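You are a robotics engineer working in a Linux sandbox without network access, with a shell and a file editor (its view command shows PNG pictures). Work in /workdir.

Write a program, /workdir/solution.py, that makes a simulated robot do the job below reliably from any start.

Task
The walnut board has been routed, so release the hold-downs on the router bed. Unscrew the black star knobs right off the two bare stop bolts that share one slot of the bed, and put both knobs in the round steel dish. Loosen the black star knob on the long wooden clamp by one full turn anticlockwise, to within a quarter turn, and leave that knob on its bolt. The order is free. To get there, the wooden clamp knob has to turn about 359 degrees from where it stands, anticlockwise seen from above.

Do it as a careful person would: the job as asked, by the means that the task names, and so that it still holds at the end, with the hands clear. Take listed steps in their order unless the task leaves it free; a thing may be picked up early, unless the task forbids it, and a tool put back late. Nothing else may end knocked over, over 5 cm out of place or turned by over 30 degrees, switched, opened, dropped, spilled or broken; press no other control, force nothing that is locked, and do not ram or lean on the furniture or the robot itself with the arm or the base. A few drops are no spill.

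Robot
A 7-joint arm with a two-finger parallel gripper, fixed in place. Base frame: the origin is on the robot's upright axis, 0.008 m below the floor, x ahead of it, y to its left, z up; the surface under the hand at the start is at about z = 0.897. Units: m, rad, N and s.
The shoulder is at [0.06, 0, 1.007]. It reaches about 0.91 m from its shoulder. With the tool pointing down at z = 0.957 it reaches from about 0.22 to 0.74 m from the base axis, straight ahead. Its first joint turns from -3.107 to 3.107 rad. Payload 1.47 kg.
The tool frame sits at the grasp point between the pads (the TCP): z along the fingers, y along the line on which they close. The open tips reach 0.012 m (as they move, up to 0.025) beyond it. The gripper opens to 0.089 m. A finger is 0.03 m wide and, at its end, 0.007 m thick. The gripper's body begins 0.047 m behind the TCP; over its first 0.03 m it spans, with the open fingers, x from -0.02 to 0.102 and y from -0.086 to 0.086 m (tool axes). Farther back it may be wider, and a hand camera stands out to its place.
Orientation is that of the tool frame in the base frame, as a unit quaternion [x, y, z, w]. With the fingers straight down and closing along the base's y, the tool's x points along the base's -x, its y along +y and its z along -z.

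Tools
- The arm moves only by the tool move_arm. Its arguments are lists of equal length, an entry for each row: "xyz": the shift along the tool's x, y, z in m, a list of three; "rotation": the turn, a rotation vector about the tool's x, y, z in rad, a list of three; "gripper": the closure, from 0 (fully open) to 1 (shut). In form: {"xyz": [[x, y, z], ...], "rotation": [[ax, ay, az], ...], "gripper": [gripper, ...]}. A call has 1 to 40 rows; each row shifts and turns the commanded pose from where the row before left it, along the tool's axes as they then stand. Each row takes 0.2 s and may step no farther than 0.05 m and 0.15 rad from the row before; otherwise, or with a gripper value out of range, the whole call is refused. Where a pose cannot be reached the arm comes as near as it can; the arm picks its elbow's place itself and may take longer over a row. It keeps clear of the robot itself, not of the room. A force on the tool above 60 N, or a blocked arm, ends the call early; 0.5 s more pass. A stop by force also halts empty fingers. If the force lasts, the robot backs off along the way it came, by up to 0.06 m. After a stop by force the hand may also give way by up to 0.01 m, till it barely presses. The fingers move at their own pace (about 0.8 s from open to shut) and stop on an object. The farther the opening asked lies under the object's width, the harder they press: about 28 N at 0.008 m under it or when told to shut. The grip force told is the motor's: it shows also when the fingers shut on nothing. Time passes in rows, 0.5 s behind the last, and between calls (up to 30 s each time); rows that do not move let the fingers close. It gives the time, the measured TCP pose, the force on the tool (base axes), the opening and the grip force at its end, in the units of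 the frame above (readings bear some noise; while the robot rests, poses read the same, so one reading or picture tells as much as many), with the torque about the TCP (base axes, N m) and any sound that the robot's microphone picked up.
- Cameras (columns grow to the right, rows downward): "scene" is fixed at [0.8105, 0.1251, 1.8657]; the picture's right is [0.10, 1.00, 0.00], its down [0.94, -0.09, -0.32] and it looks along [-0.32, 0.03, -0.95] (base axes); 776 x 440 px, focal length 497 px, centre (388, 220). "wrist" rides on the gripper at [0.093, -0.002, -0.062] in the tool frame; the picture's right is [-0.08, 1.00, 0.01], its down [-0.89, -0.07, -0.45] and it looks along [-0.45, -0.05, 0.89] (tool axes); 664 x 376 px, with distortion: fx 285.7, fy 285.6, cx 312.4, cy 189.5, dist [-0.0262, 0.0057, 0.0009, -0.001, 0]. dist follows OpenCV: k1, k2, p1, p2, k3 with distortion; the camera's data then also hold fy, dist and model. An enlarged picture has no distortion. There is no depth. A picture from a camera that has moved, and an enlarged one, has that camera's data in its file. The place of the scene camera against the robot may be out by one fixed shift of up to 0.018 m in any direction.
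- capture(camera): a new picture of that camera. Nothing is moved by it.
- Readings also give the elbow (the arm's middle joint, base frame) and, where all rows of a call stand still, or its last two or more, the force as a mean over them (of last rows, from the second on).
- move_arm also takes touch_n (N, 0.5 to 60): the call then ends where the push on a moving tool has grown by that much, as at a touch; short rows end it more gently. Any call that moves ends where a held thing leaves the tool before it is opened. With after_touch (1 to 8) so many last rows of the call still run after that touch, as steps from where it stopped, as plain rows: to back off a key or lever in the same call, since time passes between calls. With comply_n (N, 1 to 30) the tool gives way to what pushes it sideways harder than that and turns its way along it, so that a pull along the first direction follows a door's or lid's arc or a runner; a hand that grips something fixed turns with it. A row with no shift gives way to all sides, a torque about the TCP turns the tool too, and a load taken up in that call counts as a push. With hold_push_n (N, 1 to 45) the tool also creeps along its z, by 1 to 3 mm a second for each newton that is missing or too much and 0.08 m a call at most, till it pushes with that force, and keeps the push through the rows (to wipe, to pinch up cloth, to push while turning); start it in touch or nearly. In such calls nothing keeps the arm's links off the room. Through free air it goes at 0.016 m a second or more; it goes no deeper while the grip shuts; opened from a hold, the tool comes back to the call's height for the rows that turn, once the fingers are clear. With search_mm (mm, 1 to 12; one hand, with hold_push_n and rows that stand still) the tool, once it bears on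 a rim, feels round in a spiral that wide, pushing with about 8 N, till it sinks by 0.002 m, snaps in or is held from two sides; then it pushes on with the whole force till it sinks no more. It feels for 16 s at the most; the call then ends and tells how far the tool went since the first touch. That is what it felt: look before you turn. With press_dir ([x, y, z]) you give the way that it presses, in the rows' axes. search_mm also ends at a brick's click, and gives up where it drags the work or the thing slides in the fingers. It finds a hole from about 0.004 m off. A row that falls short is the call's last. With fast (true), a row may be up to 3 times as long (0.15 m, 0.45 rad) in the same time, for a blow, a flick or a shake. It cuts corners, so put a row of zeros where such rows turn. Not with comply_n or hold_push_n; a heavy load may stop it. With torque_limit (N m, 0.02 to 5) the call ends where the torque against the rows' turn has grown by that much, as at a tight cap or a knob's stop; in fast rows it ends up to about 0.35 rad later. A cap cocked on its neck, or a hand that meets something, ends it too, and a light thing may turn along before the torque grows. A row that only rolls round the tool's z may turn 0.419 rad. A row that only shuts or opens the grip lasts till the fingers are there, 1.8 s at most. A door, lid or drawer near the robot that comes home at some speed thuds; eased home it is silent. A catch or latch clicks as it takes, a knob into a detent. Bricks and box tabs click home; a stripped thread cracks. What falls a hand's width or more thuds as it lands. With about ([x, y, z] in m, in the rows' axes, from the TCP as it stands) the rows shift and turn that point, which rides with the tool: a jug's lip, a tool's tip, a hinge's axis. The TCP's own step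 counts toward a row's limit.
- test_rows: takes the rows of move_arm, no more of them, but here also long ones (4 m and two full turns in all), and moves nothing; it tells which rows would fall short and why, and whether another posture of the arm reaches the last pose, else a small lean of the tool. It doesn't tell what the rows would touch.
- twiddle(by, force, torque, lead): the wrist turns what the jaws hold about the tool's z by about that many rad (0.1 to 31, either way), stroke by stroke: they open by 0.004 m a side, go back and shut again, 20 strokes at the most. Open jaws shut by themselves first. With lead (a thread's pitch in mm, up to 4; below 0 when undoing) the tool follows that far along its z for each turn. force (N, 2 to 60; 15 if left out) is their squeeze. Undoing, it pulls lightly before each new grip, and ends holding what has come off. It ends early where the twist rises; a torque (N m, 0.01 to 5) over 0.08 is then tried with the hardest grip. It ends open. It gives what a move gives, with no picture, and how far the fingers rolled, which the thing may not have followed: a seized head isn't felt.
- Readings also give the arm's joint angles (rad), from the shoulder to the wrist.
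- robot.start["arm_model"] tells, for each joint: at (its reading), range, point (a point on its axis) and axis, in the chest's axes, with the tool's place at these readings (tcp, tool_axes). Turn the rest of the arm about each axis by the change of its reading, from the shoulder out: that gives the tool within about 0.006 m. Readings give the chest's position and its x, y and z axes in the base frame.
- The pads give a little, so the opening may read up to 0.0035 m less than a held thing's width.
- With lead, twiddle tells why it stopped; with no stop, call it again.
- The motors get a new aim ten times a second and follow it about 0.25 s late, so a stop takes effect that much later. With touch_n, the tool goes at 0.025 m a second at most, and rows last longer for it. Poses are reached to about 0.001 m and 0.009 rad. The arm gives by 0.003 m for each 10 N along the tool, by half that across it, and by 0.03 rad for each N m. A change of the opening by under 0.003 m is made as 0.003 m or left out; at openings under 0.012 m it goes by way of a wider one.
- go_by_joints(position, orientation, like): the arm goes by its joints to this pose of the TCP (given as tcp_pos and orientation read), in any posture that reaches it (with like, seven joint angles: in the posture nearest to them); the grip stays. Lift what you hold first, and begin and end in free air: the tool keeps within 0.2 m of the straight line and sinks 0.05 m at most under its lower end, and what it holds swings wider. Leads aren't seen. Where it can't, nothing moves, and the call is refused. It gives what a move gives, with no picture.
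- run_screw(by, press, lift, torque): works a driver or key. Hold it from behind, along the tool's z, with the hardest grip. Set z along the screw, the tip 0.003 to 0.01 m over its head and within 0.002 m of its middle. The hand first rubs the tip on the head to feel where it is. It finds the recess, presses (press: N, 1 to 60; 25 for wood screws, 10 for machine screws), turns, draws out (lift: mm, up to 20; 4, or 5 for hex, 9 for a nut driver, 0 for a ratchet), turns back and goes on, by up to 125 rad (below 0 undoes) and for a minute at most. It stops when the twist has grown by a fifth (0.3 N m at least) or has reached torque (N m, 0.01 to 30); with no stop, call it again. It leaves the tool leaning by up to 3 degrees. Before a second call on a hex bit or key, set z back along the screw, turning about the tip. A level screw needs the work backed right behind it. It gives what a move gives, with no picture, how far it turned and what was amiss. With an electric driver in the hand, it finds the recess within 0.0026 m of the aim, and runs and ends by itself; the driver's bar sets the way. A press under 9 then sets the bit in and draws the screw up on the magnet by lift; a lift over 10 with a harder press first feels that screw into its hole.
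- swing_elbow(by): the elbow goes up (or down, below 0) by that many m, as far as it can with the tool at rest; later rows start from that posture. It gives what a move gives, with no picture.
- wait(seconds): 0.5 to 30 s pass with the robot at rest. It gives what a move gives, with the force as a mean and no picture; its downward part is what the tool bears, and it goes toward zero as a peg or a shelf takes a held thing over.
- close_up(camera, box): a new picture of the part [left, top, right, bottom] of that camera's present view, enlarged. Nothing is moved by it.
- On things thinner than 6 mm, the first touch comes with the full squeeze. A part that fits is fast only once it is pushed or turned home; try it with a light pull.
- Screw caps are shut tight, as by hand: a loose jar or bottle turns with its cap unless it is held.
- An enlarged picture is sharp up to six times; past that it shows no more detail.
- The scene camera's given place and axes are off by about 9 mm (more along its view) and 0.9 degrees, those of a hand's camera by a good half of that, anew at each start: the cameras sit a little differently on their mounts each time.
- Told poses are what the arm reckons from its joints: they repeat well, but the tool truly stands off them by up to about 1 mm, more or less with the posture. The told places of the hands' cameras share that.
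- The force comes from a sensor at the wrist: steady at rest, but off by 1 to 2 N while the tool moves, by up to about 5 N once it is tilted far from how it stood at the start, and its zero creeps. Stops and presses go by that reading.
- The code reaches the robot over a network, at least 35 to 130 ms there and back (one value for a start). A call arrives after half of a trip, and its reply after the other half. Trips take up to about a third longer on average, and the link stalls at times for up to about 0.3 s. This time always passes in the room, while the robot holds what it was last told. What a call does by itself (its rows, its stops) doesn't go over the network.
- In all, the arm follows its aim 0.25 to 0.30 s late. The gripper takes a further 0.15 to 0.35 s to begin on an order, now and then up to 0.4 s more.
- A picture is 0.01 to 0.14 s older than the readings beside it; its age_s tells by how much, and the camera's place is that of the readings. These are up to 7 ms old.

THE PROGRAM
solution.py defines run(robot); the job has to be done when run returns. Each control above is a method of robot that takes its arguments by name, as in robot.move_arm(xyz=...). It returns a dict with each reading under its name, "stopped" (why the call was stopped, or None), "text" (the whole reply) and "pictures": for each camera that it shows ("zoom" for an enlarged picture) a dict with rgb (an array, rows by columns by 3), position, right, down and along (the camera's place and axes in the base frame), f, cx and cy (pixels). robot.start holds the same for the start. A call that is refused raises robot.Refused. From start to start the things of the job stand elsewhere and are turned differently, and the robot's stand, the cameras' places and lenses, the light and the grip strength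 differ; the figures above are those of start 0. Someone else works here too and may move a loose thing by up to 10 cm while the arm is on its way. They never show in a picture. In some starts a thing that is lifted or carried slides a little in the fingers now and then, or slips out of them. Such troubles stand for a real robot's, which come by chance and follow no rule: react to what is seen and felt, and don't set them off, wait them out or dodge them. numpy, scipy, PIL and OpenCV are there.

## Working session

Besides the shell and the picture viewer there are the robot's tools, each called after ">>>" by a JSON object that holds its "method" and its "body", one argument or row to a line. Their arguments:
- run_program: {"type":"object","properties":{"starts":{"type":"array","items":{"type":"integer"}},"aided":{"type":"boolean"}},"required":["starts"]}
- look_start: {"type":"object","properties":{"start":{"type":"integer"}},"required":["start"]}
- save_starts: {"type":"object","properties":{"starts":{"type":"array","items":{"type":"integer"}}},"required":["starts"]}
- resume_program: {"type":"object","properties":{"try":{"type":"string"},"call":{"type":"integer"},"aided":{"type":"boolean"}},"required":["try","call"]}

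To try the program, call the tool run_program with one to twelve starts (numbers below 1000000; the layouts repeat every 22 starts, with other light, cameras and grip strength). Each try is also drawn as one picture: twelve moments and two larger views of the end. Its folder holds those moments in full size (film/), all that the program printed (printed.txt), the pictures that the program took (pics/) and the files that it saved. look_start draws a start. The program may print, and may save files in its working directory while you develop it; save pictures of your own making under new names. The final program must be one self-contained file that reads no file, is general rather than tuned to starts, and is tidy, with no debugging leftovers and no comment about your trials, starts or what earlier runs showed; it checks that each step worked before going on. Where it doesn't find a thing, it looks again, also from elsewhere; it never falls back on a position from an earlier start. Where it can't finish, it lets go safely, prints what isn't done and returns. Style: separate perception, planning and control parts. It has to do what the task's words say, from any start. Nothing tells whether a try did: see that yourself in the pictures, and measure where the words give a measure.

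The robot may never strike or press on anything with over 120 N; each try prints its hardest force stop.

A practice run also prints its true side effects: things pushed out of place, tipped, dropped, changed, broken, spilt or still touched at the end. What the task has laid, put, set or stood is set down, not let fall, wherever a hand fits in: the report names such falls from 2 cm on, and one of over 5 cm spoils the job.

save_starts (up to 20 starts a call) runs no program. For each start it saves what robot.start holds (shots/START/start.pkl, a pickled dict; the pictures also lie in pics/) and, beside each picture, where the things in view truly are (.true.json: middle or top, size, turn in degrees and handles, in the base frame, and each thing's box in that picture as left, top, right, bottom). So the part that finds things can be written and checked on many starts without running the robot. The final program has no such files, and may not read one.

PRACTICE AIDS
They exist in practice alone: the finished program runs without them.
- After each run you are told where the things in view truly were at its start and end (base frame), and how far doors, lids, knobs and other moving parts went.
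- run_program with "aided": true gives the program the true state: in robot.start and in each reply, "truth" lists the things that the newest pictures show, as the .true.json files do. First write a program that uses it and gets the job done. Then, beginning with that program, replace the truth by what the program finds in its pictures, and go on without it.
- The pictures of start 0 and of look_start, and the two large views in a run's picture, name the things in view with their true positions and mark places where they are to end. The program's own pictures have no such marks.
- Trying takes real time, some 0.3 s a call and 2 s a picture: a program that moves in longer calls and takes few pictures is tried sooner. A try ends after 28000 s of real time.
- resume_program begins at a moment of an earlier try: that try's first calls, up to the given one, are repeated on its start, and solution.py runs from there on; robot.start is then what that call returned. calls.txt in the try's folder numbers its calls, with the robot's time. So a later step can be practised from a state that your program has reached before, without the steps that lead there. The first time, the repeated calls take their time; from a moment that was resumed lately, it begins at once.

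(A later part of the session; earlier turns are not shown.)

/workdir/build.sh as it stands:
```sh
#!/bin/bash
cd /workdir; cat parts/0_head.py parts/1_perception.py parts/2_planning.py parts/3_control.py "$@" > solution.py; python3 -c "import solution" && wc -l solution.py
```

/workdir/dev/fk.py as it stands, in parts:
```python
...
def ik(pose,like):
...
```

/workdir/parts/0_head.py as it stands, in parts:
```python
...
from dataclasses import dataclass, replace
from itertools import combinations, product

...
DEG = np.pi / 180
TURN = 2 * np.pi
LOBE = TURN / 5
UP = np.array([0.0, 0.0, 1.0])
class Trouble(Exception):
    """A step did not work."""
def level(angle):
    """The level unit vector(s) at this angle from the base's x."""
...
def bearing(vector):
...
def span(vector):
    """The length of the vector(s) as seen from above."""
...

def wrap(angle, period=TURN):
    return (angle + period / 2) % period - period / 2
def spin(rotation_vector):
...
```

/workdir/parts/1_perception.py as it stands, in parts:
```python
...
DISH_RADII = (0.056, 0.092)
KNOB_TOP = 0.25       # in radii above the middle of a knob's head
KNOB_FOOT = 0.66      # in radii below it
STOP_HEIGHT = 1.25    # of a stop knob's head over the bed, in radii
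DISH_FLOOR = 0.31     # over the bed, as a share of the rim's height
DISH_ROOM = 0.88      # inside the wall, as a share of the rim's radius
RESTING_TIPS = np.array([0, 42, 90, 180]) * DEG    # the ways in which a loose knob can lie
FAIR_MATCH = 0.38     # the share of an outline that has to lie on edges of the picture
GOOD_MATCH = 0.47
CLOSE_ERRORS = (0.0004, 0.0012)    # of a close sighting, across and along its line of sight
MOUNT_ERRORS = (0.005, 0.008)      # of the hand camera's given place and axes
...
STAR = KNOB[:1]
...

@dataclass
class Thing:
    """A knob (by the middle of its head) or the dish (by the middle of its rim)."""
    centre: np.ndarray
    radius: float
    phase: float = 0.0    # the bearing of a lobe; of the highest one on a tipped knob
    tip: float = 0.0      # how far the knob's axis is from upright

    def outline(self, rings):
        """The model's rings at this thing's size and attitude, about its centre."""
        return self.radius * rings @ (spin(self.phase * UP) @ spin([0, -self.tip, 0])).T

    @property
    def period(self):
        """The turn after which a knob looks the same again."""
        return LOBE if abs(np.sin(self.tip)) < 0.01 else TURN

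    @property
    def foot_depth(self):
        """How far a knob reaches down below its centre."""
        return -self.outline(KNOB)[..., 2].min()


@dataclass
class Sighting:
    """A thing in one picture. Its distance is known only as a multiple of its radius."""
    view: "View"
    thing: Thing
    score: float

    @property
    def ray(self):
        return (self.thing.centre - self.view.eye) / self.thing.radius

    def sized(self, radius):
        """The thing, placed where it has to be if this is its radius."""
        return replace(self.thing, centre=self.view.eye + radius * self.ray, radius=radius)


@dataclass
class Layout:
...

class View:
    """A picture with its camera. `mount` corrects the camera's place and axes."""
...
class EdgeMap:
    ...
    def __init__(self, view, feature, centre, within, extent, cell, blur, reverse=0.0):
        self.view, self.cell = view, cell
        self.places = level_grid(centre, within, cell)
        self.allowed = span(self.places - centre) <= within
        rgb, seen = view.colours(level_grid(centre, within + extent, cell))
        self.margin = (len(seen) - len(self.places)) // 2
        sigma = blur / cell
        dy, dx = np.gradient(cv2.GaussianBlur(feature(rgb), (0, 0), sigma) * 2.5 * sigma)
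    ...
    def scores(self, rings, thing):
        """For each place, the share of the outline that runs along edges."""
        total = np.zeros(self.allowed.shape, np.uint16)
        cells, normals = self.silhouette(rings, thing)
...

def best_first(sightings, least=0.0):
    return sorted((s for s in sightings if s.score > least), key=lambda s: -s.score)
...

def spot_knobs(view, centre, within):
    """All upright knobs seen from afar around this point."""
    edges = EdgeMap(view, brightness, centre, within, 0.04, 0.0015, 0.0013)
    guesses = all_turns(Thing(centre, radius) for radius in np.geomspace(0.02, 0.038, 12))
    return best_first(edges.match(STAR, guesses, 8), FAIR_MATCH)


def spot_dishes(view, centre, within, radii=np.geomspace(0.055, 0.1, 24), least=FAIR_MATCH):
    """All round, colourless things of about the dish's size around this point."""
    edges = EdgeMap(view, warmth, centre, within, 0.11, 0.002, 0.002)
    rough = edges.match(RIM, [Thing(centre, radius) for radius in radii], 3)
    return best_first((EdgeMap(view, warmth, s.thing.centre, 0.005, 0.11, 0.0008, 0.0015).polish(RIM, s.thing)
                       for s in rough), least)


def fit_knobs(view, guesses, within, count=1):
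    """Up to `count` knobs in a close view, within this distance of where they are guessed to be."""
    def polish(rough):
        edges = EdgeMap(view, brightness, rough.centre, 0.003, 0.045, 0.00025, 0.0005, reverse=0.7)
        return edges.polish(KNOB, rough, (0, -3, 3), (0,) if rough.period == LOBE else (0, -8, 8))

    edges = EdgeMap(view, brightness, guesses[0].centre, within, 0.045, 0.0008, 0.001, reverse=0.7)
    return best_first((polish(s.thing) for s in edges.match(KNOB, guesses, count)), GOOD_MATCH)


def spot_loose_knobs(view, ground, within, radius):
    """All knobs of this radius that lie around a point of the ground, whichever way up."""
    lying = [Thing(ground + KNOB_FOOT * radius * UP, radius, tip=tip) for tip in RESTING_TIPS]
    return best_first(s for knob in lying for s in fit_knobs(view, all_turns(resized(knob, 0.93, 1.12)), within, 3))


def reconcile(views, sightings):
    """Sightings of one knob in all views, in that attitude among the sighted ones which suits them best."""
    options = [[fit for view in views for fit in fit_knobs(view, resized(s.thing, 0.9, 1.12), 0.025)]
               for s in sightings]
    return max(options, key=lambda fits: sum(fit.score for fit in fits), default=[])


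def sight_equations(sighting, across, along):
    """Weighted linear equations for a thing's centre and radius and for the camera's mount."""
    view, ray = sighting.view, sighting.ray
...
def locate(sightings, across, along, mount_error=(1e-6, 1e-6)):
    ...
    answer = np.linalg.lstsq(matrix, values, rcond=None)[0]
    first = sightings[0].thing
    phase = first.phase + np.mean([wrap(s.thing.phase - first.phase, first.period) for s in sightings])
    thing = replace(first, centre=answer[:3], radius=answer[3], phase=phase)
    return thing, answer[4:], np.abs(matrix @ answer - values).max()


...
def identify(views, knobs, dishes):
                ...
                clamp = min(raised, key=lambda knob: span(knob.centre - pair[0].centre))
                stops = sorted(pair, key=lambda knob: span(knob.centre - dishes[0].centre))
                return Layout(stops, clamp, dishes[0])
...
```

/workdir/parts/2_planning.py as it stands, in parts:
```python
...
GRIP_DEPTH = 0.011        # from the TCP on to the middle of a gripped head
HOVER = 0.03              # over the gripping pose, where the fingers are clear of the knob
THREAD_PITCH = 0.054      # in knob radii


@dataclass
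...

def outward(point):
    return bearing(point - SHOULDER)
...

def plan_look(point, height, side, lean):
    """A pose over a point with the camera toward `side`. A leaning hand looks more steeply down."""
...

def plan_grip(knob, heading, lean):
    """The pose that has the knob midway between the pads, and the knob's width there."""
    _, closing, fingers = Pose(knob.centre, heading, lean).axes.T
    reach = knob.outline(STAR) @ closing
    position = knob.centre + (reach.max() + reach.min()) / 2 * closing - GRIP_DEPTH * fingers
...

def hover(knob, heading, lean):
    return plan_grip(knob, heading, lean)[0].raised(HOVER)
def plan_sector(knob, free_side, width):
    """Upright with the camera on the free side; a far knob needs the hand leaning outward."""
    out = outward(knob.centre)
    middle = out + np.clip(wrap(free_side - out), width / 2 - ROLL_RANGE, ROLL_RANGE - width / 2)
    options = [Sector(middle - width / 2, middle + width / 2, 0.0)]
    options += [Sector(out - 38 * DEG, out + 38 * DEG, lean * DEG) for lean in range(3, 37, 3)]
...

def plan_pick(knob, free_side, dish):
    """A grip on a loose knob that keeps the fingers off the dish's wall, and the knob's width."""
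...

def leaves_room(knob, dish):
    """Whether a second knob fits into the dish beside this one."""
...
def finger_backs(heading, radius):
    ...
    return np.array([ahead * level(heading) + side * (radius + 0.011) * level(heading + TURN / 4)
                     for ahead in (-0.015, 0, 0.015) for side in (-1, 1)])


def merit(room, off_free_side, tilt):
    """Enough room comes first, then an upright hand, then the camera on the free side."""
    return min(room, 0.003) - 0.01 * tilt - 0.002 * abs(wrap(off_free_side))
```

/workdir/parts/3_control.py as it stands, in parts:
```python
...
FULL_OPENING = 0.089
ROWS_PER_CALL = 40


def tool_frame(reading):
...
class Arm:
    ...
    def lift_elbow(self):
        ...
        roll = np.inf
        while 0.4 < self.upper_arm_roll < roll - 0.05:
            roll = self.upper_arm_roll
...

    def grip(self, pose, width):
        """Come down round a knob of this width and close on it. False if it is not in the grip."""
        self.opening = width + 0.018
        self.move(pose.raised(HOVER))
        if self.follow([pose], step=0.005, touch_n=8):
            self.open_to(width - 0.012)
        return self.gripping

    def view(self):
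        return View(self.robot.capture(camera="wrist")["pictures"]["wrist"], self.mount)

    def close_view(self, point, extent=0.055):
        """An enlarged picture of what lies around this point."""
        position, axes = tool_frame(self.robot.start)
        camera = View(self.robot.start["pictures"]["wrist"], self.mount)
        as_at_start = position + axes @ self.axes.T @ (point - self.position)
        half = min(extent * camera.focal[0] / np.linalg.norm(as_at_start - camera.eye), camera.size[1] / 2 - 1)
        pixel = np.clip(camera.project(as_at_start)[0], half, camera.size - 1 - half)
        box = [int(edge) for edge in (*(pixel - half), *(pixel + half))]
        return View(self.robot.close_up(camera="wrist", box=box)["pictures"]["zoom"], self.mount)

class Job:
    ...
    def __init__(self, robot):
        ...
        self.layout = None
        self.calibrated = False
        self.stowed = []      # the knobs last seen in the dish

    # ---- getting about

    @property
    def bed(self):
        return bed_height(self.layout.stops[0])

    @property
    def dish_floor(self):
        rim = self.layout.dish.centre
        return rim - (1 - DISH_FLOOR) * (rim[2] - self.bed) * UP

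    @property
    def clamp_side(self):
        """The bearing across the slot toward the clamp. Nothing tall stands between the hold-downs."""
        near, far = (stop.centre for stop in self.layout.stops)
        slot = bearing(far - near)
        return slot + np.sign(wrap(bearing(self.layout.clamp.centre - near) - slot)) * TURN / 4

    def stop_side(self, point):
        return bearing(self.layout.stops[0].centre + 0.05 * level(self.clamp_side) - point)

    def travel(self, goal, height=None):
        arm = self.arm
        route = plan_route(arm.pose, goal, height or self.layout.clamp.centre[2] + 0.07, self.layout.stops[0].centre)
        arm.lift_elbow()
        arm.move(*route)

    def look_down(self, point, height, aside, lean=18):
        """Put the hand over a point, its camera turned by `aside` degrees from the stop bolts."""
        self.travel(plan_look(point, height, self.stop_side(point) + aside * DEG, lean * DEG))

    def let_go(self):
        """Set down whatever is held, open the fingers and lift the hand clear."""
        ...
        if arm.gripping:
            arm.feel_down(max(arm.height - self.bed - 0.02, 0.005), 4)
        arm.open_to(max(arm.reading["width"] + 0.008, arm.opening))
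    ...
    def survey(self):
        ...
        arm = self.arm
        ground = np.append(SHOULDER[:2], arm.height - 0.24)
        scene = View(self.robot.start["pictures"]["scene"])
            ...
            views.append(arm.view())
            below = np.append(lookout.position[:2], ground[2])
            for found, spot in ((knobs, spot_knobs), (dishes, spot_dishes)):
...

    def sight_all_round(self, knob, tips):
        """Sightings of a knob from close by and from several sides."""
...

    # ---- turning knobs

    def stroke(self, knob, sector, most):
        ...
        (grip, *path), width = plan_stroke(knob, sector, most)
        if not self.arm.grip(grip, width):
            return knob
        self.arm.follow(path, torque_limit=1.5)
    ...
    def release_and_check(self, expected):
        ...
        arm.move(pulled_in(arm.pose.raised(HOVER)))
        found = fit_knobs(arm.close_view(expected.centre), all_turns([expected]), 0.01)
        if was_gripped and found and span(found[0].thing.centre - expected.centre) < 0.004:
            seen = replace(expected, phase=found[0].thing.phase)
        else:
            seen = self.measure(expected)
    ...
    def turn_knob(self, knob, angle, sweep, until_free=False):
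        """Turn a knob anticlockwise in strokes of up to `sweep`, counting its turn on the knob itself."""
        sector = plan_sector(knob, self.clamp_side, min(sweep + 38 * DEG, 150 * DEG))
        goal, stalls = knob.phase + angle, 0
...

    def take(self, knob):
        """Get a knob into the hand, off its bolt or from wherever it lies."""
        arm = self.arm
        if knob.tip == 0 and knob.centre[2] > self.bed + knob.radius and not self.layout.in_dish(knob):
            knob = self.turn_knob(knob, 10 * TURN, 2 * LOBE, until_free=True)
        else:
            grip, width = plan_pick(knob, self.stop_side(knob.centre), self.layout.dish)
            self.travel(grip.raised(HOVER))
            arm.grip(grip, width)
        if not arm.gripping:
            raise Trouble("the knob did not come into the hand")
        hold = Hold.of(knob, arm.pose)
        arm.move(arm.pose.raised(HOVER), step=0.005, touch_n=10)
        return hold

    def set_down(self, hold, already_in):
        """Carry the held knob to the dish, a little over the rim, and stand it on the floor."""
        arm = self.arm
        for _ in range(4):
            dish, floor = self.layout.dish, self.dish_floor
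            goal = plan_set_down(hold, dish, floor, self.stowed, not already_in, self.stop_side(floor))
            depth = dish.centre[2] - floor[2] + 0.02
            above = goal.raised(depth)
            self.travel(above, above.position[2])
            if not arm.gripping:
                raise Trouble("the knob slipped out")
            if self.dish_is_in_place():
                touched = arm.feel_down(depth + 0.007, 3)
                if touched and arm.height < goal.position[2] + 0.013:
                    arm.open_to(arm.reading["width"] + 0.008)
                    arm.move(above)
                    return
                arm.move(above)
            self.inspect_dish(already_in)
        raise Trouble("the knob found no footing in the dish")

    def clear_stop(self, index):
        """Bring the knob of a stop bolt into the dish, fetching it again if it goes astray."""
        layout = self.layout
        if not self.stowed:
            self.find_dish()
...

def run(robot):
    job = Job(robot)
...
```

View /tmp/lay.png

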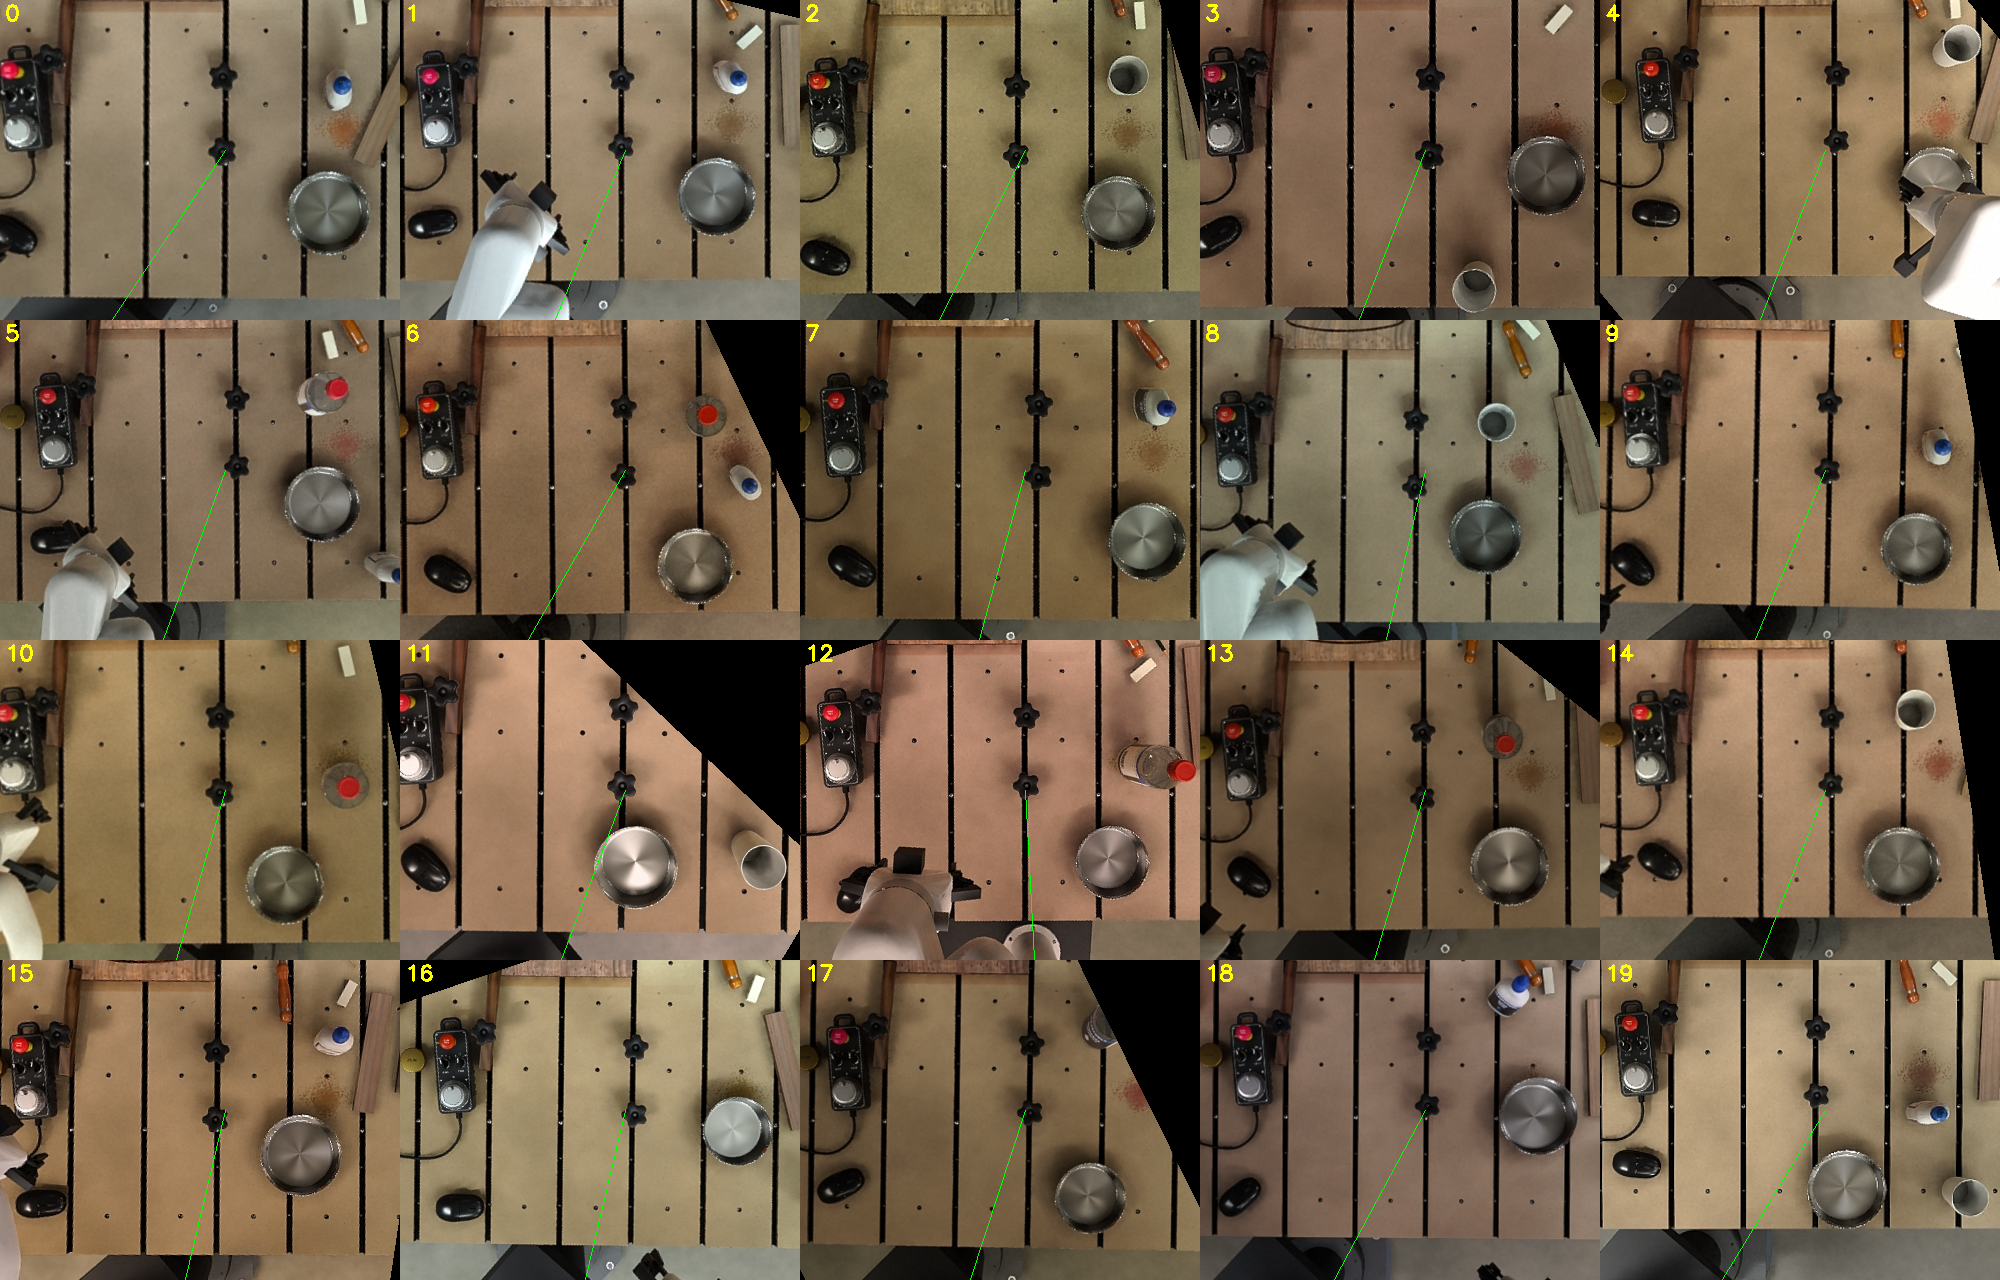

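```bash
cd /workdir; mkdir -p old/v2; cp parts/* old/v2/; python3 - <<'EOF'
def edit(p, pairs):
    s=open(p).read()
    for a,b in pairs:
        if isinstance(a,tuple):
            i=s.index(a[0]);j=s.index(a[1],i) if a[1] else len(s)
            s=s[:i]+b+s[j:]
        else:
            assert s.count(a)==1,(a,s.count(a)); s=s.replace(a,b)
    open(p,'w').write(s)
open('dev/edit.py','w').write('''def edit(p, pairs):
    s=open(p).read()
    for a,b in pairs:
        if isinstance(a,tuple):
            i=s.index(a[0]);j=s.index(a[1],i) if a[1] else len(s)
            s=s[:i]+b+s[j:]
        else:
            assert s.count(a)==1,(a,s.count(a)); s=s.replace(a,b)
    open(p,'w').write(s)
''')
edit('parts/1_perception.py',[
('''RESTING_TIPS = np.array([0, 42, 90, 180]) * DEG    # the ways in which a loose knob can lie
''',''),
('''STOP_HEIGHT = 1.25 ''','''HUB_WIDTH = 0.68      # of the hub under the head, in radii
STOP_HEIGHT = 1.25 '''),
(('@dataclass\nclass Thing:','@dataclass\nclass Sighting'),'''@dataclass(eq=False)
class Thing:
    """A knob (by the middle of its head) or the dish (by the middle of its rim)."""
    centre: np.ndarray
    radius: float
    phase: float = 0.0    # the bearing of a lobe; on a tipped knob, that of the hub
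    tip: float = 0.0      # how far the knob's axis is from upright

    @property
    def axes(self):
        return spin(self.phase * UP) @ spin([0, -self.tip, 0])

    @property
    def flat(self):
        return abs(np.sin(self.tip)) < 0.01

    @property
    def upturned(self):
        return self.tip > 135 * DEG

    @property
    def period(self):
        """The turn after which a knob looks the same again."""
        return LOBE if self.flat else TURN

    def outline(self, rings):
        """The model's rings at this thing's size and attitude, about its centre."""
        return self.radius * rings @ self.axes.T


'''),
(('''
    def sized(self, radius):''','\n\n@dataclass\nclass Layout'),''),
(('@dataclass\nclass Layout:','class View:'),'''@dataclass
class Layout:
    stops: list           # the two stop knobs, the one nearer to the robot first
    clamp: Thing
    dish: Thing

    @property
    def knob_radius(self):
        return self.clamp.radius

    @property
    def bed(self):
        return bed_height(self.stops[0])

    @property
    def dish_floor(self):
        rim = self.dish.centre
        return rim - (1 - DISH_FLOOR) * (rim[2] - self.bed) * UP

    @property
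    def slot(self):
        """The bearing of the stop bolts' slot, away from the robot."""
        return bearing(self.stops[1].centre - self.stops[0].centre)

    @property
    def clamp_side(self):
        """The bearing across the slot toward the clamp. The bed is bare between the hold-downs."""
        return self.slot + np.sign(wrap(bearing(self.clamp.centre - self.stops[0].centre) - self.slot)) * TURN / 4

    def free_side(self, point):
        """The bearing from a point toward that bare part of the bed."""
        return bearing(self.stops[0].centre + 0.05 * level(self.clamp_side) - point)

    def in_dish(self, knob):
        return span(knob.centre - self.dish.centre) < self.dish.radius

    def on_bolt(self, knob):
        over_bolt = any(span(knob.centre - stop.centre) < 0.015 for stop in self.stops)
        return over_bolt and knob.tip == 0 and knob.centre[2] > self.bed + knob.radius

    def corrected(self, shift, knob_radius):
        knobs = [replace(k, centre=k.centre + shift, radius=knob_radius) for k in (*self.stops, self.clamp)]
        return Layout(knobs[:2], knobs[2], replace(self.dish, centre=self.dish.centre + shift))


'''),
('''        self.places = level_grid(centre, within, cell)
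        self.allowed = span(self.places - centre) <= within
        rgb, seen = view.colours(level_grid(centre, within + extent, cell))
        self.margin = (len(seen) - len(self.places)) // 2
''','''        rgb, seen = view.colours(level_grid(centre, within + extent, cell))
        self.margin = len(seen) // 2 - int(within / cell)
'''),
(('''        total = np.zeros(self.allowed.shape, np.uint16)''','def best_first'),'''        size = len(self.edges[0]) - 2 * self.margin
        total = np.zeros((size, size), np.uint16)
        cells, normals = self.silhouette(rings, thing)
        for (column, row), normal in zip(cells.clip(-self.margin, self.margin) + self.margin, normals):
            total += self.edges[normal][row:row + size, column:column + size]
        return total / np.float32(255 * self.SAMPLES)


class Matcher:
    """Searches around a point for the places where an outline fits all of the views."""

    def __init__(self, views, feature, centre, within, extent, cell, blur, reverse=0.0):
        self.view = views[0]
        self.places = level_grid(centre, within, cell)
        self.allowed = span(self.places - centre) <= within
        self.maps_at = lru_cache(maxsize=3)(lambda height: [
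            EdgeMap(view, feature, at_height(centre, height), within, extent, cell, blur, reverse)
            for view in views])

    def match(self, rings, guesses, count=1):
        """Try each guess at each place; the best sightings come first."""
        best = np.zeros(self.allowed.shape, np.float32)
        choice = np.zeros(best.shape, int)
        for index, guess in enumerate(guesses):
            maps = self.maps_at(guess.centre[2])
            scores = sum(edges.scores(rings, guess) for edges in maps) * self.allowed / len(maps)
            choice[scores > best] = index
            best = np.maximum(best, scores)
        found = []
        for _ in range(count):
            peak = np.unravel_index(best.argmax(), best.shape)
            guess = guesses[choice[peak]]
            thing = replace(guess, centre=at_height(self.places[peak], guess.centre[2]))
            found.append(Sighting(self.view, thing, float(best[peak])))
            best[span(self.places - thing.centre) < 0.025] = 0
        return found

    def polish(self, rings, thing, grow=0.0, rise=0.0, turn=0.0, tip=0.0):
        """Improve a guess by changes of these sizes, then by ever smaller ones."""
        for scale in (1, 0.5, 0.25, 0.125):
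            changes = [(0, -scale * step, scale * step) if step else (0,) for step in (rise, grow, turn, tip)]
            guesses = [Thing(thing.centre + up * UP, thing.radius * (1 + out), thing.phase + by, thing.tip + over)
                       for up, out, by, over in product(*changes)]
            sighting = self.match(rings, guesses)[0]
            thing = sighting.thing
        return sighting


'''),
(('def spot_knobs(','def sight_equations'),'''def spot_knobs(view, centre, within):
    """All upright knobs seen from afar around this point."""
    matcher = Matcher([view], brightness, centre, within, 0.04, 0.0015, 0.0013)
    guesses = all_turns(Thing(centre, radius) for radius in np.geomspace(0.02, 0.038, 12))
    return best_first(matcher.match(STAR, guesses, 8), FAIR_MATCH)


def spot_dishes(view, centre, within, radii=np.geomspace(0.055, 0.1, 24), least=FAIR_MATCH):
    """All round, colourless things of about the dish's size around this point."""
    def polish(dish):
        return Matcher([view], warmth, dish.centre, 0.005, 0.11, 0.0008, 0.0015).polish(RIM, dish, grow=0.02)

    matcher = Matcher([view], warmth, centre, within, 0.11, 0.002, 0.002)
    rough = matcher.match(RIM, [Thing(centre, radius) for radius in radii], 3)
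    return best_first((polish(s.thing) for s in rough), least)


def knob_matcher(views, centre, within=0.003, cell=0.00025):
    return Matcher(views, brightness, centre, within, 0.045, cell, cell + 0.00025, reverse=0.7)


def fit_knob(view, guesses, within):
    """An upright knob in a close view, within this distance of where it is guessed to be, or None."""
    rough = knob_matcher([view], guesses[0].centre, within, 0.0008).match(KNOB, all_turns(guesses))[0].thing
    sighting = knob_matcher([view], rough.centre).polish(KNOB, rough, grow=0.02, turn=3 * DEG)
    return sighting if sighting.score > GOOD_MATCH else None


def spot_loose_knobs(views, ground, within, radius):
    """All knobs of this radius that lie around a point of the ground, whichever way up."""
    def polish(rough):
        matcher = knob_matcher(views, rough.centre, 0.004, 0.0004)
        sighting = matcher.polish(KNOB, rough, rise=0.002, turn=3 * DEG, tip=0 if rough.flat else 8 * DEG)
        knob = sighting.thing
        if knob.flat and knob.centre[2] - ground[2] < radius * (KNOB_TOP + KNOB_FOOT) / 2:
            sighting.thing = replace(knob, phase=knob.phase + np.pi, tip=np.pi)    # no room for a hub below
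        return sighting

    cell = max(0.001, within / 150)
    lying = [Thing(ground + height * UP, radius, tip=tip * DEG)
             for height in np.arange(KNOB_TOP * radius, 1.6 * radius, 3 * cell)
             for tip in (0, 22, 42, 65, 90) if tip == 0 or height > radius / 2]
    rough = knob_matcher(views, ground, within, cell).match(KNOB, all_turns(lying), 3)
    return best_first((polish(s.thing) for s in rough), FAIR_MATCH)


'''),
('''    first = sightings[0].thing
    phase = first.phase + np.mean([wrap(s.thing.phase - first.phase, first.period) for s in sightings])
    thing = replace(first, centre=answer[:3], radius=answer[3], phase=phase)
    return thing, answer[4:], np.abs(matrix @ answer - values).max()
''','''    first = sightings[0].thing.phase
    phase = first + np.mean([wrap(s.thing.phase - first, LOBE) for s in sightings])
    return Thing(answer[:3], answer[3], phase), answer[4:], np.abs(matrix @ answer - values).max()
'''),
('''key=lambda knob: span(knob.centre - dishes[0].centre))''','''key=lambda knob: span(knob.centre))'''),
])
edit('parts/0_head.py',[
('from itertools','from functools import lru_cache\nfrom itertools'),
('def wrap(angle','''def at_height(point, height):
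    return np.append(point[:2], height)


def wrap(angle'''),
])
edit('parts/2_planning.py',[
('''HOVER = 0.03 ''','''FINGER_END = 0.024        # from the TCP on to the ends of nearly shut fingers
FINGER_EDGE = 0.015       # from the middle of a finger to its edges
HOVER = 0.03 '''),
('''THREAD_PITCH = 0.054      # in knob radii
''','''THREAD_PITCH = 0.054      # in knob radii
TURNOVER_RANGE = 0.46     # from the shoulder, where the hand can lean far both ways
'''),
(('@dataclass\nclass Hold:','def outward('),'''@dataclass
class Hold:
    """A free knob in the hand, both as they stood when it was gripped."""
    knob: Thing
    grip: Pose

    def turn_to(self, heading, lean):
        return replace(self.grip, heading=heading, lean=lean).axes @ self.grip.axes.T

    def tip_at(self, lean):
        """How far the knob is from upright when the hand has this lean."""
        return np.arccos(np.clip(UP @ self.turn_to(0.0, lean) @ self.knob.axes @ UP, -1, 1))

    def standing_on(self, spot, heading, lean):
        turn = self.turn_to(heading, lean)
        depth = -(self.knob.outline(KNOB) @ turn.T)[..., 2].min()
        return Pose(spot + depth * UP + turn @ (self.grip.position - self.knob.centre), heading, lean)


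'''),
(('def plan_look(','def plan_grip('),'''def turned_toward(side, point, width):
    """The heading nearest to `side` from which a hand over the point can roll by half this width."""
    out = outward(point)
    return out + np.clip(wrap(side - out), width / 2 - ROLL_RANGE, ROLL_RANGE - width / 2)


def plan_looks(point, height, free_side):
    """Poses over a point that show it from three sides, the camera keeping to the free side."""
    middle = turned_toward(free_side, point, 100 * DEG)
    return [pulled_in(Pose(at_height(point, height), middle + aside * DEG)) for aside in (50, 0, -50)]


'''),
('''    reach = knob.outline(STAR) @ closing''','''    reach = knob.outline(KNOB) @ closing'''),
('''def hover(knob''','''def plan_hub_grip(knob, heading, lean):
    """The same for the hub of an upturned knob, the fingers' lowest corners just over its head."""
    across, _, fingers = Pose(knob.centre, heading, lean).axes.T
    corner = FINGER_END * fingers - FINGER_EDGE * across
    contact = FINGER_END * fingers - FINGER_EDGE * np.sin(lean) * across
    height = knob.centre[2] + KNOB_TOP * knob.radius + 0.0015 - corner[2]
    return Pose(at_height(knob.centre - contact, height), heading, lean), HUB_WIDTH * knob.radius


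def hover(knob'''),
('''    out = outward(knob.centre)
    middle = out + np.clip(wrap(free_side - out), width / 2 - ROLL_RANGE, ROLL_RANGE - width / 2)
''','''    out, middle = outward(knob.centre), turned_toward(free_side, knob.centre, width)
'''),
(('def plan_pick(','def leaves_room('),'''def plan_pick(knob, obstacles, free_side):
    """A grip on a loose knob that keeps the fingers off round obstacles, and the knob's width."""
    out = outward(knob.centre)
    square = knob.phase + (TURN / 4 if knob.flat else 0)
    options = []
    for offset, lean in product(np.arange(0, TURN, LOBE / 4), np.arange(0, 33, 8) * DEG):
        heading = out + wrap(square + offset - out)
        grip, width = (plan_hub_grip if knob.upturned else plan_grip)(knob, heading, lean)
        if abs(heading - out) < ROLL_RANGE and in_reach(grip.raised(2 * HOVER)):
            fingers = grip.position + finger_backs(heading, width / 2)
            room = min(np.abs(span(fingers - thing.centre) - thing.radius).min() for thing in obstacles)
            askew = 0 if knob.upturned else abs(wrap(offset, knob.period / 2))
            options.append((merit(room - 0.008, heading - free_side, lean + askew), grip, width))
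    if not options:
        raise Trouble("the knob lies out of reach")
    return max(options, key=lambda option: option[0])[1:]


def plan_turnover_place(layout):
    """A spot on the bare bed where a tipped knob can be righted, and the hand's heading there."""
    front, across = layout.stops[0].centre, level(layout.clamp_side)
    lane = front + 0.7 * (layout.clamp.centre - front) @ across * across
    spots = lane + np.linspace(-0.14, 0.04, 19)[:, None] * level(layout.slot)
    spot = spots[np.abs(span(spots - SHOULDER) - TURNOVER_RANGE).argmin()]
    return at_height(spot, layout.bed), bearing(level(layout.slot) - 0.2 * across)


def plan_turnover(hold, spot, heading):
    """The pose that lays a tipped knob down nearer to upright; as it lay, if it would only fall back."""
    lean = min(np.arange(-30, 46, 3) * DEG, key=lambda lean: hold.tip_at(lean) + 0.1 * abs(lean))
    return hold.standing_on(spot, heading, lean if hold.tip_at(lean) < 100 * DEG else hold.grip.lean)


def plan_set_down(hold, layout, others):
    """The pose that stands the held knob in the dish, beside the others or beside room for one more."""
    floor, inside, radius = layout.dish_floor, DISH_ROOM * layout.dish.radius, hold.knob.radius
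    spots = level_grid(floor, inside - radius, 0.001).reshape(-1, 3)
    options = []
    for heading in outward(floor) + np.arange(-ROLL_RANGE, ROLL_RANGE, 10 * DEG):
        fingers = spots[:, None] + finger_backs(heading, radius)
        gaps = [inside - span(spots - floor) - radius, inside - span(fingers - floor).max(1)]
        for other in [knob.centre for knob in others] or [floor - (radius + 0.002) * level(heading)]:
            gaps += [span(spots - other) - 2 * radius, span(fingers - other).min(1) - radius]
        room = np.min(gaps, axis=0)
        for tilt in np.arange(0, 25, 8) * DEG:
            pose = hold.standing_on(spots[room.argmax()], heading, hold.grip.lean + tilt)
            if in_reach(pose.raised(2 * HOVER)):
                options.append((merit(room.max(), heading - layout.free_side(floor), tilt), pose))
    if not options:
        raise Trouble("the dish is out of reach")
    return max(options, key=lambda option: option[0])[1]


def stands_on(knob, floor):
    return knob.tip < 25 * DEG and knob.centre[2] < floor[2] + knob.radius


'''),
('for ahead in (-0.015, 0, 0.015)','for ahead in (-FINGER_EDGE, 0, FINGER_EDGE)'),
('''def merit(room, off_free_side, tilt):
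    """Enough room comes first, then an upright hand, then the camera on the free side."""
    return min(room, 0.003) - 0.01 * tilt - ''','''def merit(room, off_free_side, askew):
    """Enough room comes first, then a hand square to the knob, then the camera on the free side."""
    return min(room, 0.003) - 0.01 * askew - '''),
])
edit('parts/3_control.py',[
('''ROWS_PER_CALL = 40
''','''ROWS_PER_CALL = 40
RIM_CLEARANCE = 0.028     # under a carried knob, enough for one that has slid down the fingers
'''),
('while 0.4 <','while 0.6 <'),
(('    def grip(self, pose','    def view(self)'),'''    def grip(self, pose, width):
        """Come down round a knob of this width and close on it. False if it is not in the grip."""
        if not self.follow([pose], step=0.005, touch_n=8):
            if self.height > pose.position[2] + 0.004:
                return False
            self.move(self.pose.raised(0.002))
        self.open_to(width - 0.012)
        return self.gripping

    def put_down(self, pose):
        """Lower the held knob from straight above and let go. False if it bore at the wrong height."""
        above = self.pose
        touched = self.feel_down(self.height - pose.position[2] + 0.009, 3)
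        footing = touched and self.height < pose.position[2] + 0.02
        if footing:
            self.open_to(self.reading["width"] + 0.008)
        self.move(above, step=0.015)
        return footing

'''),
(('    # ---- getting about','    def let_go('),'''    # ---- getting about

    def route_to(self, goal, height=None):
        self.arm.lift_elbow()
        height = height or self.layout.clamp.centre[2] + 0.07
        return plan_route(self.arm.pose, goal, height, self.layout.stops[0].centre)

    def travel(self, goal, height=None):
        self.arm.move(*self.route_to(goal, height))

    def approach(self, pose):
        """Go to where the hand is over this pose, just clear of the dish's rim. It leans only once there."""
        layout = self.layout
        height = layout.dish.centre[2] + RIM_CLEARANCE + KNOB_FOOT * layout.knob_radius + GRIP_DEPTH
        above = pose.at_height(height)
        self.travel(pulled_in(replace(above, lean=self.arm.pose.lean)), height)
        self.arm.move(above)

    def straighten(self):
        self.arm.move(pulled_in(replace(self.arm.pose, lean=0.0)))

    def look_round(self, point, height, extent=None):
        """Views of a point from this height over the dish's rim, from as near as the arm gets."""
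        arm, layout = self.arm, self.layout
        for pose in plan_looks(point, layout.dish.centre[2] + height, layout.free_side(point)):
            if arm.follow(self.route_to(pose)) or not arm.reading["stopped"]:
                yield arm.close_view(point, extent) if extent else arm.view()

'''),
('max(arm.height - self.bed - 0.02, 0.005)','max(arm.height - self.layout.bed - 0.02, 0.005)'),
('ground = np.append(SHOULDER[:2], arm.height - 0.24)','ground = at_height(SHOULDER, arm.height - 0.24)'),
('below = np.append(lookout.position[:2], ground[2])','below = at_height(lookout.position, ground[2])'),
(('    def sight_all_round(','    # ---- turning knobs'),'''    def sight_closely(self, knob):
        """Sightings of a knob on its bolt, from close by and from several sides."""
        arm = self.arm
        arm.opening = FULL_OPENING
        sector = plan_sector(knob, self.layout.clamp_side, 150 * DEG)
        self.travel(plan_views(knob, sector)[0])
        sightings = []
        for index in range(len(plan_views(knob, sector))):
            arm.move(plan_views(knob, sector)[index])
            sighting = fit_knob(arm.close_view(knob.centre), resized(knob, 0.85, 1.18), 0.025)
            if sighting:
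                sightings.append(sighting)
                knob = locate(sightings, *CLOSE_ERRORS)[0] if len(sightings) > 1 else sighting.thing
        if len(sightings) < 3:
            raise Trouble("the knob was not seen from close by")
        return sightings

    def calibrate(self):
        """Learn from one knob how the hand camera really sits, and the size of the knobs."""
        surveyed = self.layout.stops[0]
        knob, mount, misfit = locate(self.sight_closely(surveyed), *CLOSE_ERRORS, MOUNT_ERRORS)
        if misfit > 6:
            raise Trouble("the close views of the knob disagree")
        self.arm.mount = mount
        self.layout = self.layout.corrected(knob.centre - surveyed.centre, knob.radius)

    def measure(self, knob):
        knob, _, misfit = locate(self.sight_closely(knob), *CLOSE_ERRORS)
        if misfit > 10:
            raise Trouble("the close views of the knob disagree")
        return knob

    def inspect_dish(self):
        """Find the dish anew, since it may have been moved, and see which knobs lie in it."""
        layout = self.layout
        radii = layout.dish.radius * np.geomspace(0.88, 1.13, 11)
        for height in (0.08, 0.24):
            for view in self.look_round(layout.dish.centre, height):
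                for rough in spot_dishes(view, layout.dish.centre, 0.16, radii)[:1]:
                    centre = rough.thing.centre
                    views = list(self.look_round(centre, 0.08, layout.dish.radius + 0.025))
                    sightings = [s for close in views for s in spot_dishes(close, centre, 0.03, radii)[:1]]
                    if len(sightings) > 1:
                        dish, _, misfit = locate(sightings, 0.001, 0.002)
                        if misfit < 2.5 and DISH_RADII[0] < dish.radius < DISH_RADII[1]:
                            layout.dish = dish
                            inside = spot_loose_knobs(views, layout.dish_floor, dish.radius - 0.012, layout.knob_radius)
                            self.stowed = distinct(s.thing for s in inside)[:self.taken_off - self.arm.gripping]
                            return
        raise Trouble("the dish was not found")

    def find_stray(self, lost_at, on_bolts):
        """Search for a knob that is neither in the dish nor one of those still on their bolts."""
        layout = self.layout

        def strays(views, point, within):
            ground = at_height(point, layout.bed)
            knobs = [s.thing for s in spot_loose_knobs(views, ground, within, layout.knob_radius) if s.score > GOOD_MATCH]
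            return [knob for knob in knobs
                    if not layout.in_dish(knob) and all(span(knob.centre - k.centre) > k.radius for k in on_bolts)]

        places = [lost_at, layout.dish.centre, *(stop.centre for stop in layout.stops)]
        for height, place in product((0.12, 0.24), places):
            for view in self.look_round(place, height):
                for rough in strays([view], place, height + 0.08):
                    for knob in strays(list(self.look_round(rough.centre, 0.06, 0.06)), rough.centre, 0.03):
                        return knob
        raise Trouble("the knob is to be seen neither in the dish nor on the bed")

'''),
('''        found = fit_knobs(arm.close_view(expected.centre), all_turns([expected]), 0.01)
        if was_gripped and found and span(found[0].thing.centre - expected.centre) < 0.004:
            seen = replace(expected, phase=found[0].thing.phase)
''','''        found = fit_knob(arm.close_view(expected.centre), [expected], 0.01)
        if was_gripped and found and span(found.thing.centre - expected.centre) < 0.004:
            seen = replace(expected, phase=found.thing.phase)
'''),
('''        if not self.arm.grip(grip, width):
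''','''        self.arm.opening = width + 0.018
        self.arm.move(grip.raised(HOVER))
        if not self.arm.grip(grip, width):
'''),
('plan_sector(knob, self.clamp_side, min(','plan_sector(knob, self.layout.clamp_side, min('),
('''        self.calibrated = False
''','''        self.taken_off = 0    # how many knobs ought to be in the dish or on their way there
'''),
(('    def take(self','def run(robot)'),'''    def take(self, knob):
        """Get a knob into the hand, off its bolt or from wherever it lies."""
        arm, layout = self.arm, self.layout
        if layout.on_bolt(knob):
            knob = self.turn_knob(self.measure(knob), 10 * TURN, 2 * LOBE, until_free=True)
        else:
            spot, heading = plan_turnover_place(layout)
            if knob.upturned and span(knob.centre - spot) < 0.04:
                grip, width = plan_hub_grip(knob, heading, 60 * DEG)
            else:
                grip, width = plan_pick(knob, [layout.dish, *layout.stops, *self.stowed], layout.free_side(knob.centre))
            arm.opening = width + 0.012
            self.approach(grip)
            arm.grip(grip, width)
        if not arm.gripping:
            raise Trouble("the knob did not come into the hand")
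        hold = Hold(knob, arm.pose)
        arm.move(arm.pose.raised(HOVER), step=0.005, touch_n=10)
        return hold

    def turn_over(self, hold):
        """Lay the held knob on the bare bed, a step nearer to standing upright."""
        goal = plan_turnover(hold, *plan_turnover_place(self.layout))
        self.approach(goal)
        if not self.arm.put_down(goal):
            raise Trouble("the knob found no footing on the bed")
        self.straighten()

    def stow(self, hold):
        """Carry the held knob to the dish and stand it on the floor."""
        arm, layout = self.arm, self.layout
        for _ in range(4):
            goal = plan_set_down(hold, layout, self.stowed)
            self.approach(goal)
            if not arm.gripping:
                raise Trouble("the knob slipped out")
            seen = spot_dishes(arm.view(), layout.dish.centre, 0.13, [layout.dish.radius], least=0.2)
            if seen and span(seen[0].thing.centre - layout.dish.centre) < 0.007 and arm.put_down(goal):
                return
            self.inspect_dish()
        raise Trouble("the knob found no footing in the dish")

    def knob_out_of_place(self, on_bolts):
        """The knob that has to be moved next for all that were taken off to stand in the dish, or None."""
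        layout, last_place = self.layout, self.arm.position
        self.arm.opening = FULL_OPENING
        self.inspect_dish()
        if len(self.stowed) < self.taken_off:
            return self.find_stray(last_place, [layout.clamp, *on_bolts])
        for knob in sorted(self.stowed, key=lambda knob: -knob.centre[2]):
            if not stands_on(knob, layout.dish_floor) or on_bolts and not leaves_room(knob, layout.dish):
                self.stowed.remove(knob)
                return knob
        return None

    def clear_stop(self, index):
        """Bring the knob of a stop bolt into the dish, fetching and righting it if it goes astray."""
        if index == 0:
            self.inspect_dish()
        self.taken_off = len(self.stowed) + 1
        self.tidy(self.layout.stops[index], self.layout.stops[index + 1:])

    def tidy(self, knob, on_bolts):
        for moves_left in range(16, 0, -1):
            try:
                hold = self.take(knob)
                (self.turn_over if knob.tip > 15 * DEG and moves_left > 2 else self.stow)(hold)
            except Trouble as trouble:
                print(f"Looking for the knob again: {trouble}.")
                self.let_go()
            knob = self.knob_out_of_place(on_bolts)
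            if knob is None:
                return
        raise Trouble("the knob did not end up standing in the dish")


'''),
])
EOF
cat > dev/t6.py <<'EOF'
from fk import *
for bed in (0.79,0.92):
  for r in (0.44,0.48):
    for dh in (0,-20,-40):
      q=np.array([0,0,0,2,0,1,0.]);o=[]
      for leans in ((0,20,40,50,60),(0,-30)):
        q=np.array([0,0,0,2,0,1,0.])
        for l in leans:
            P_=Pose(np.array([0.06+r,0,bed+0.04]),dh*DEG,l*DEG);q=ik(P_,q)
        o.append((q.round(2).tolist(),in_reach(P_.raised(0.065))))
      print(bed,r,dh,*o)
EOF
./build.sh; cd dev; python3 t6.py
```

```text
1141 solution.py
0.79 0.44 0 ([0.0, 0.5, 0.0, 2.86, 0.0, -1.27, 0.0], np.True_) ([0.0, 0.49, 0.0, 1.77, -0.0, 1.4, 0.0], np.True_)
0.79 0.44 -20 ([0.08, 0.02, 0.07, 2.7, -2.45, 0.7, 2.84], np.True_) ([-0.08, 0.47, 0.01, 1.8, 0.13, 1.37, 0.22], np.True_)
0.79 0.44 -40 ([0.25, 0.11, 0.06, 2.62, -1.86, 0.87, 2.67], np.True_) ([-0.15, 0.42, 0.02, 1.89, 0.27, 1.29, 0.43], np.True_)
0.79 0.48 0 ([0.0, 0.51, -0.0, 2.74, 0.0, -1.16, 0.0], np.True_) ([0.0, 0.62, 0.0, 1.56, -0.0, 1.48, 0.0], np.True_)
0.79 0.48 -20 ([0.05, 0.13, 0.07, 2.57, -2.45, 0.67, 2.81], np.True_) ([-0.08, 0.6, 0.01, 1.6, 0.13, 1.45, 0.23], np.True_)
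0.79 0.48 -40 ([0.41, 0.2, -0.15, 2.48, -1.86, 0.82, 2.64], np.True_) ([-0.14, 0.54, 0.01, 1.7, 0.27, 1.36, 0.45], np.True_)
0.92 0.44 0 ([-0.0, -0.23, 0.0, 2.97, 0.0, -0.65, 0.0], np.True_) ([-0.0, 0.35, 0.0, 1.59, -0.0, 1.72, 0.0], np.True_)
0.92 0.44 -20 ([-1.06, -0.76, 1.13, 2.93, -0.3, -0.41, 0.99], np.True_) ([-0.09, 0.33, 0.02, 1.63, 0.13, 1.69, 0.26], np.True_)
0.92 0.44 -40 ([-0.34, -0.37, 0.58, 2.65, -1.43, 0.61, 2.14], np.True_) ([-0.17, 0.27, 0.02, 1.72, 0.26, 1.61, 0.5], np.True_)
0.92 0.48 0 ([-0.0, -0.1, 0.0, 2.84, 0.0, -0.65, -0.0], np.True_) ([-0.0, 0.5, 0.0, 1.37, -0.0, 1.8, 0.0], np.True_)
0.92 0.48 -20 ([-0.24, -0.25, 0.27, 2.55, -2.09, 0.33, 2.37], np.True_) ([-0.09, 0.48, 0.02, 1.41, 0.13, 1.76, 0.27], np.True_)
0.92 0.48 -40 ([-0.06, -0.18, 0.3, 2.51, -1.54, 0.73, 2.17], np.True_) ([-0.16, 0.41, 0.02, 1.53, 0.26, 1.66, 0.53], np.True_)
```

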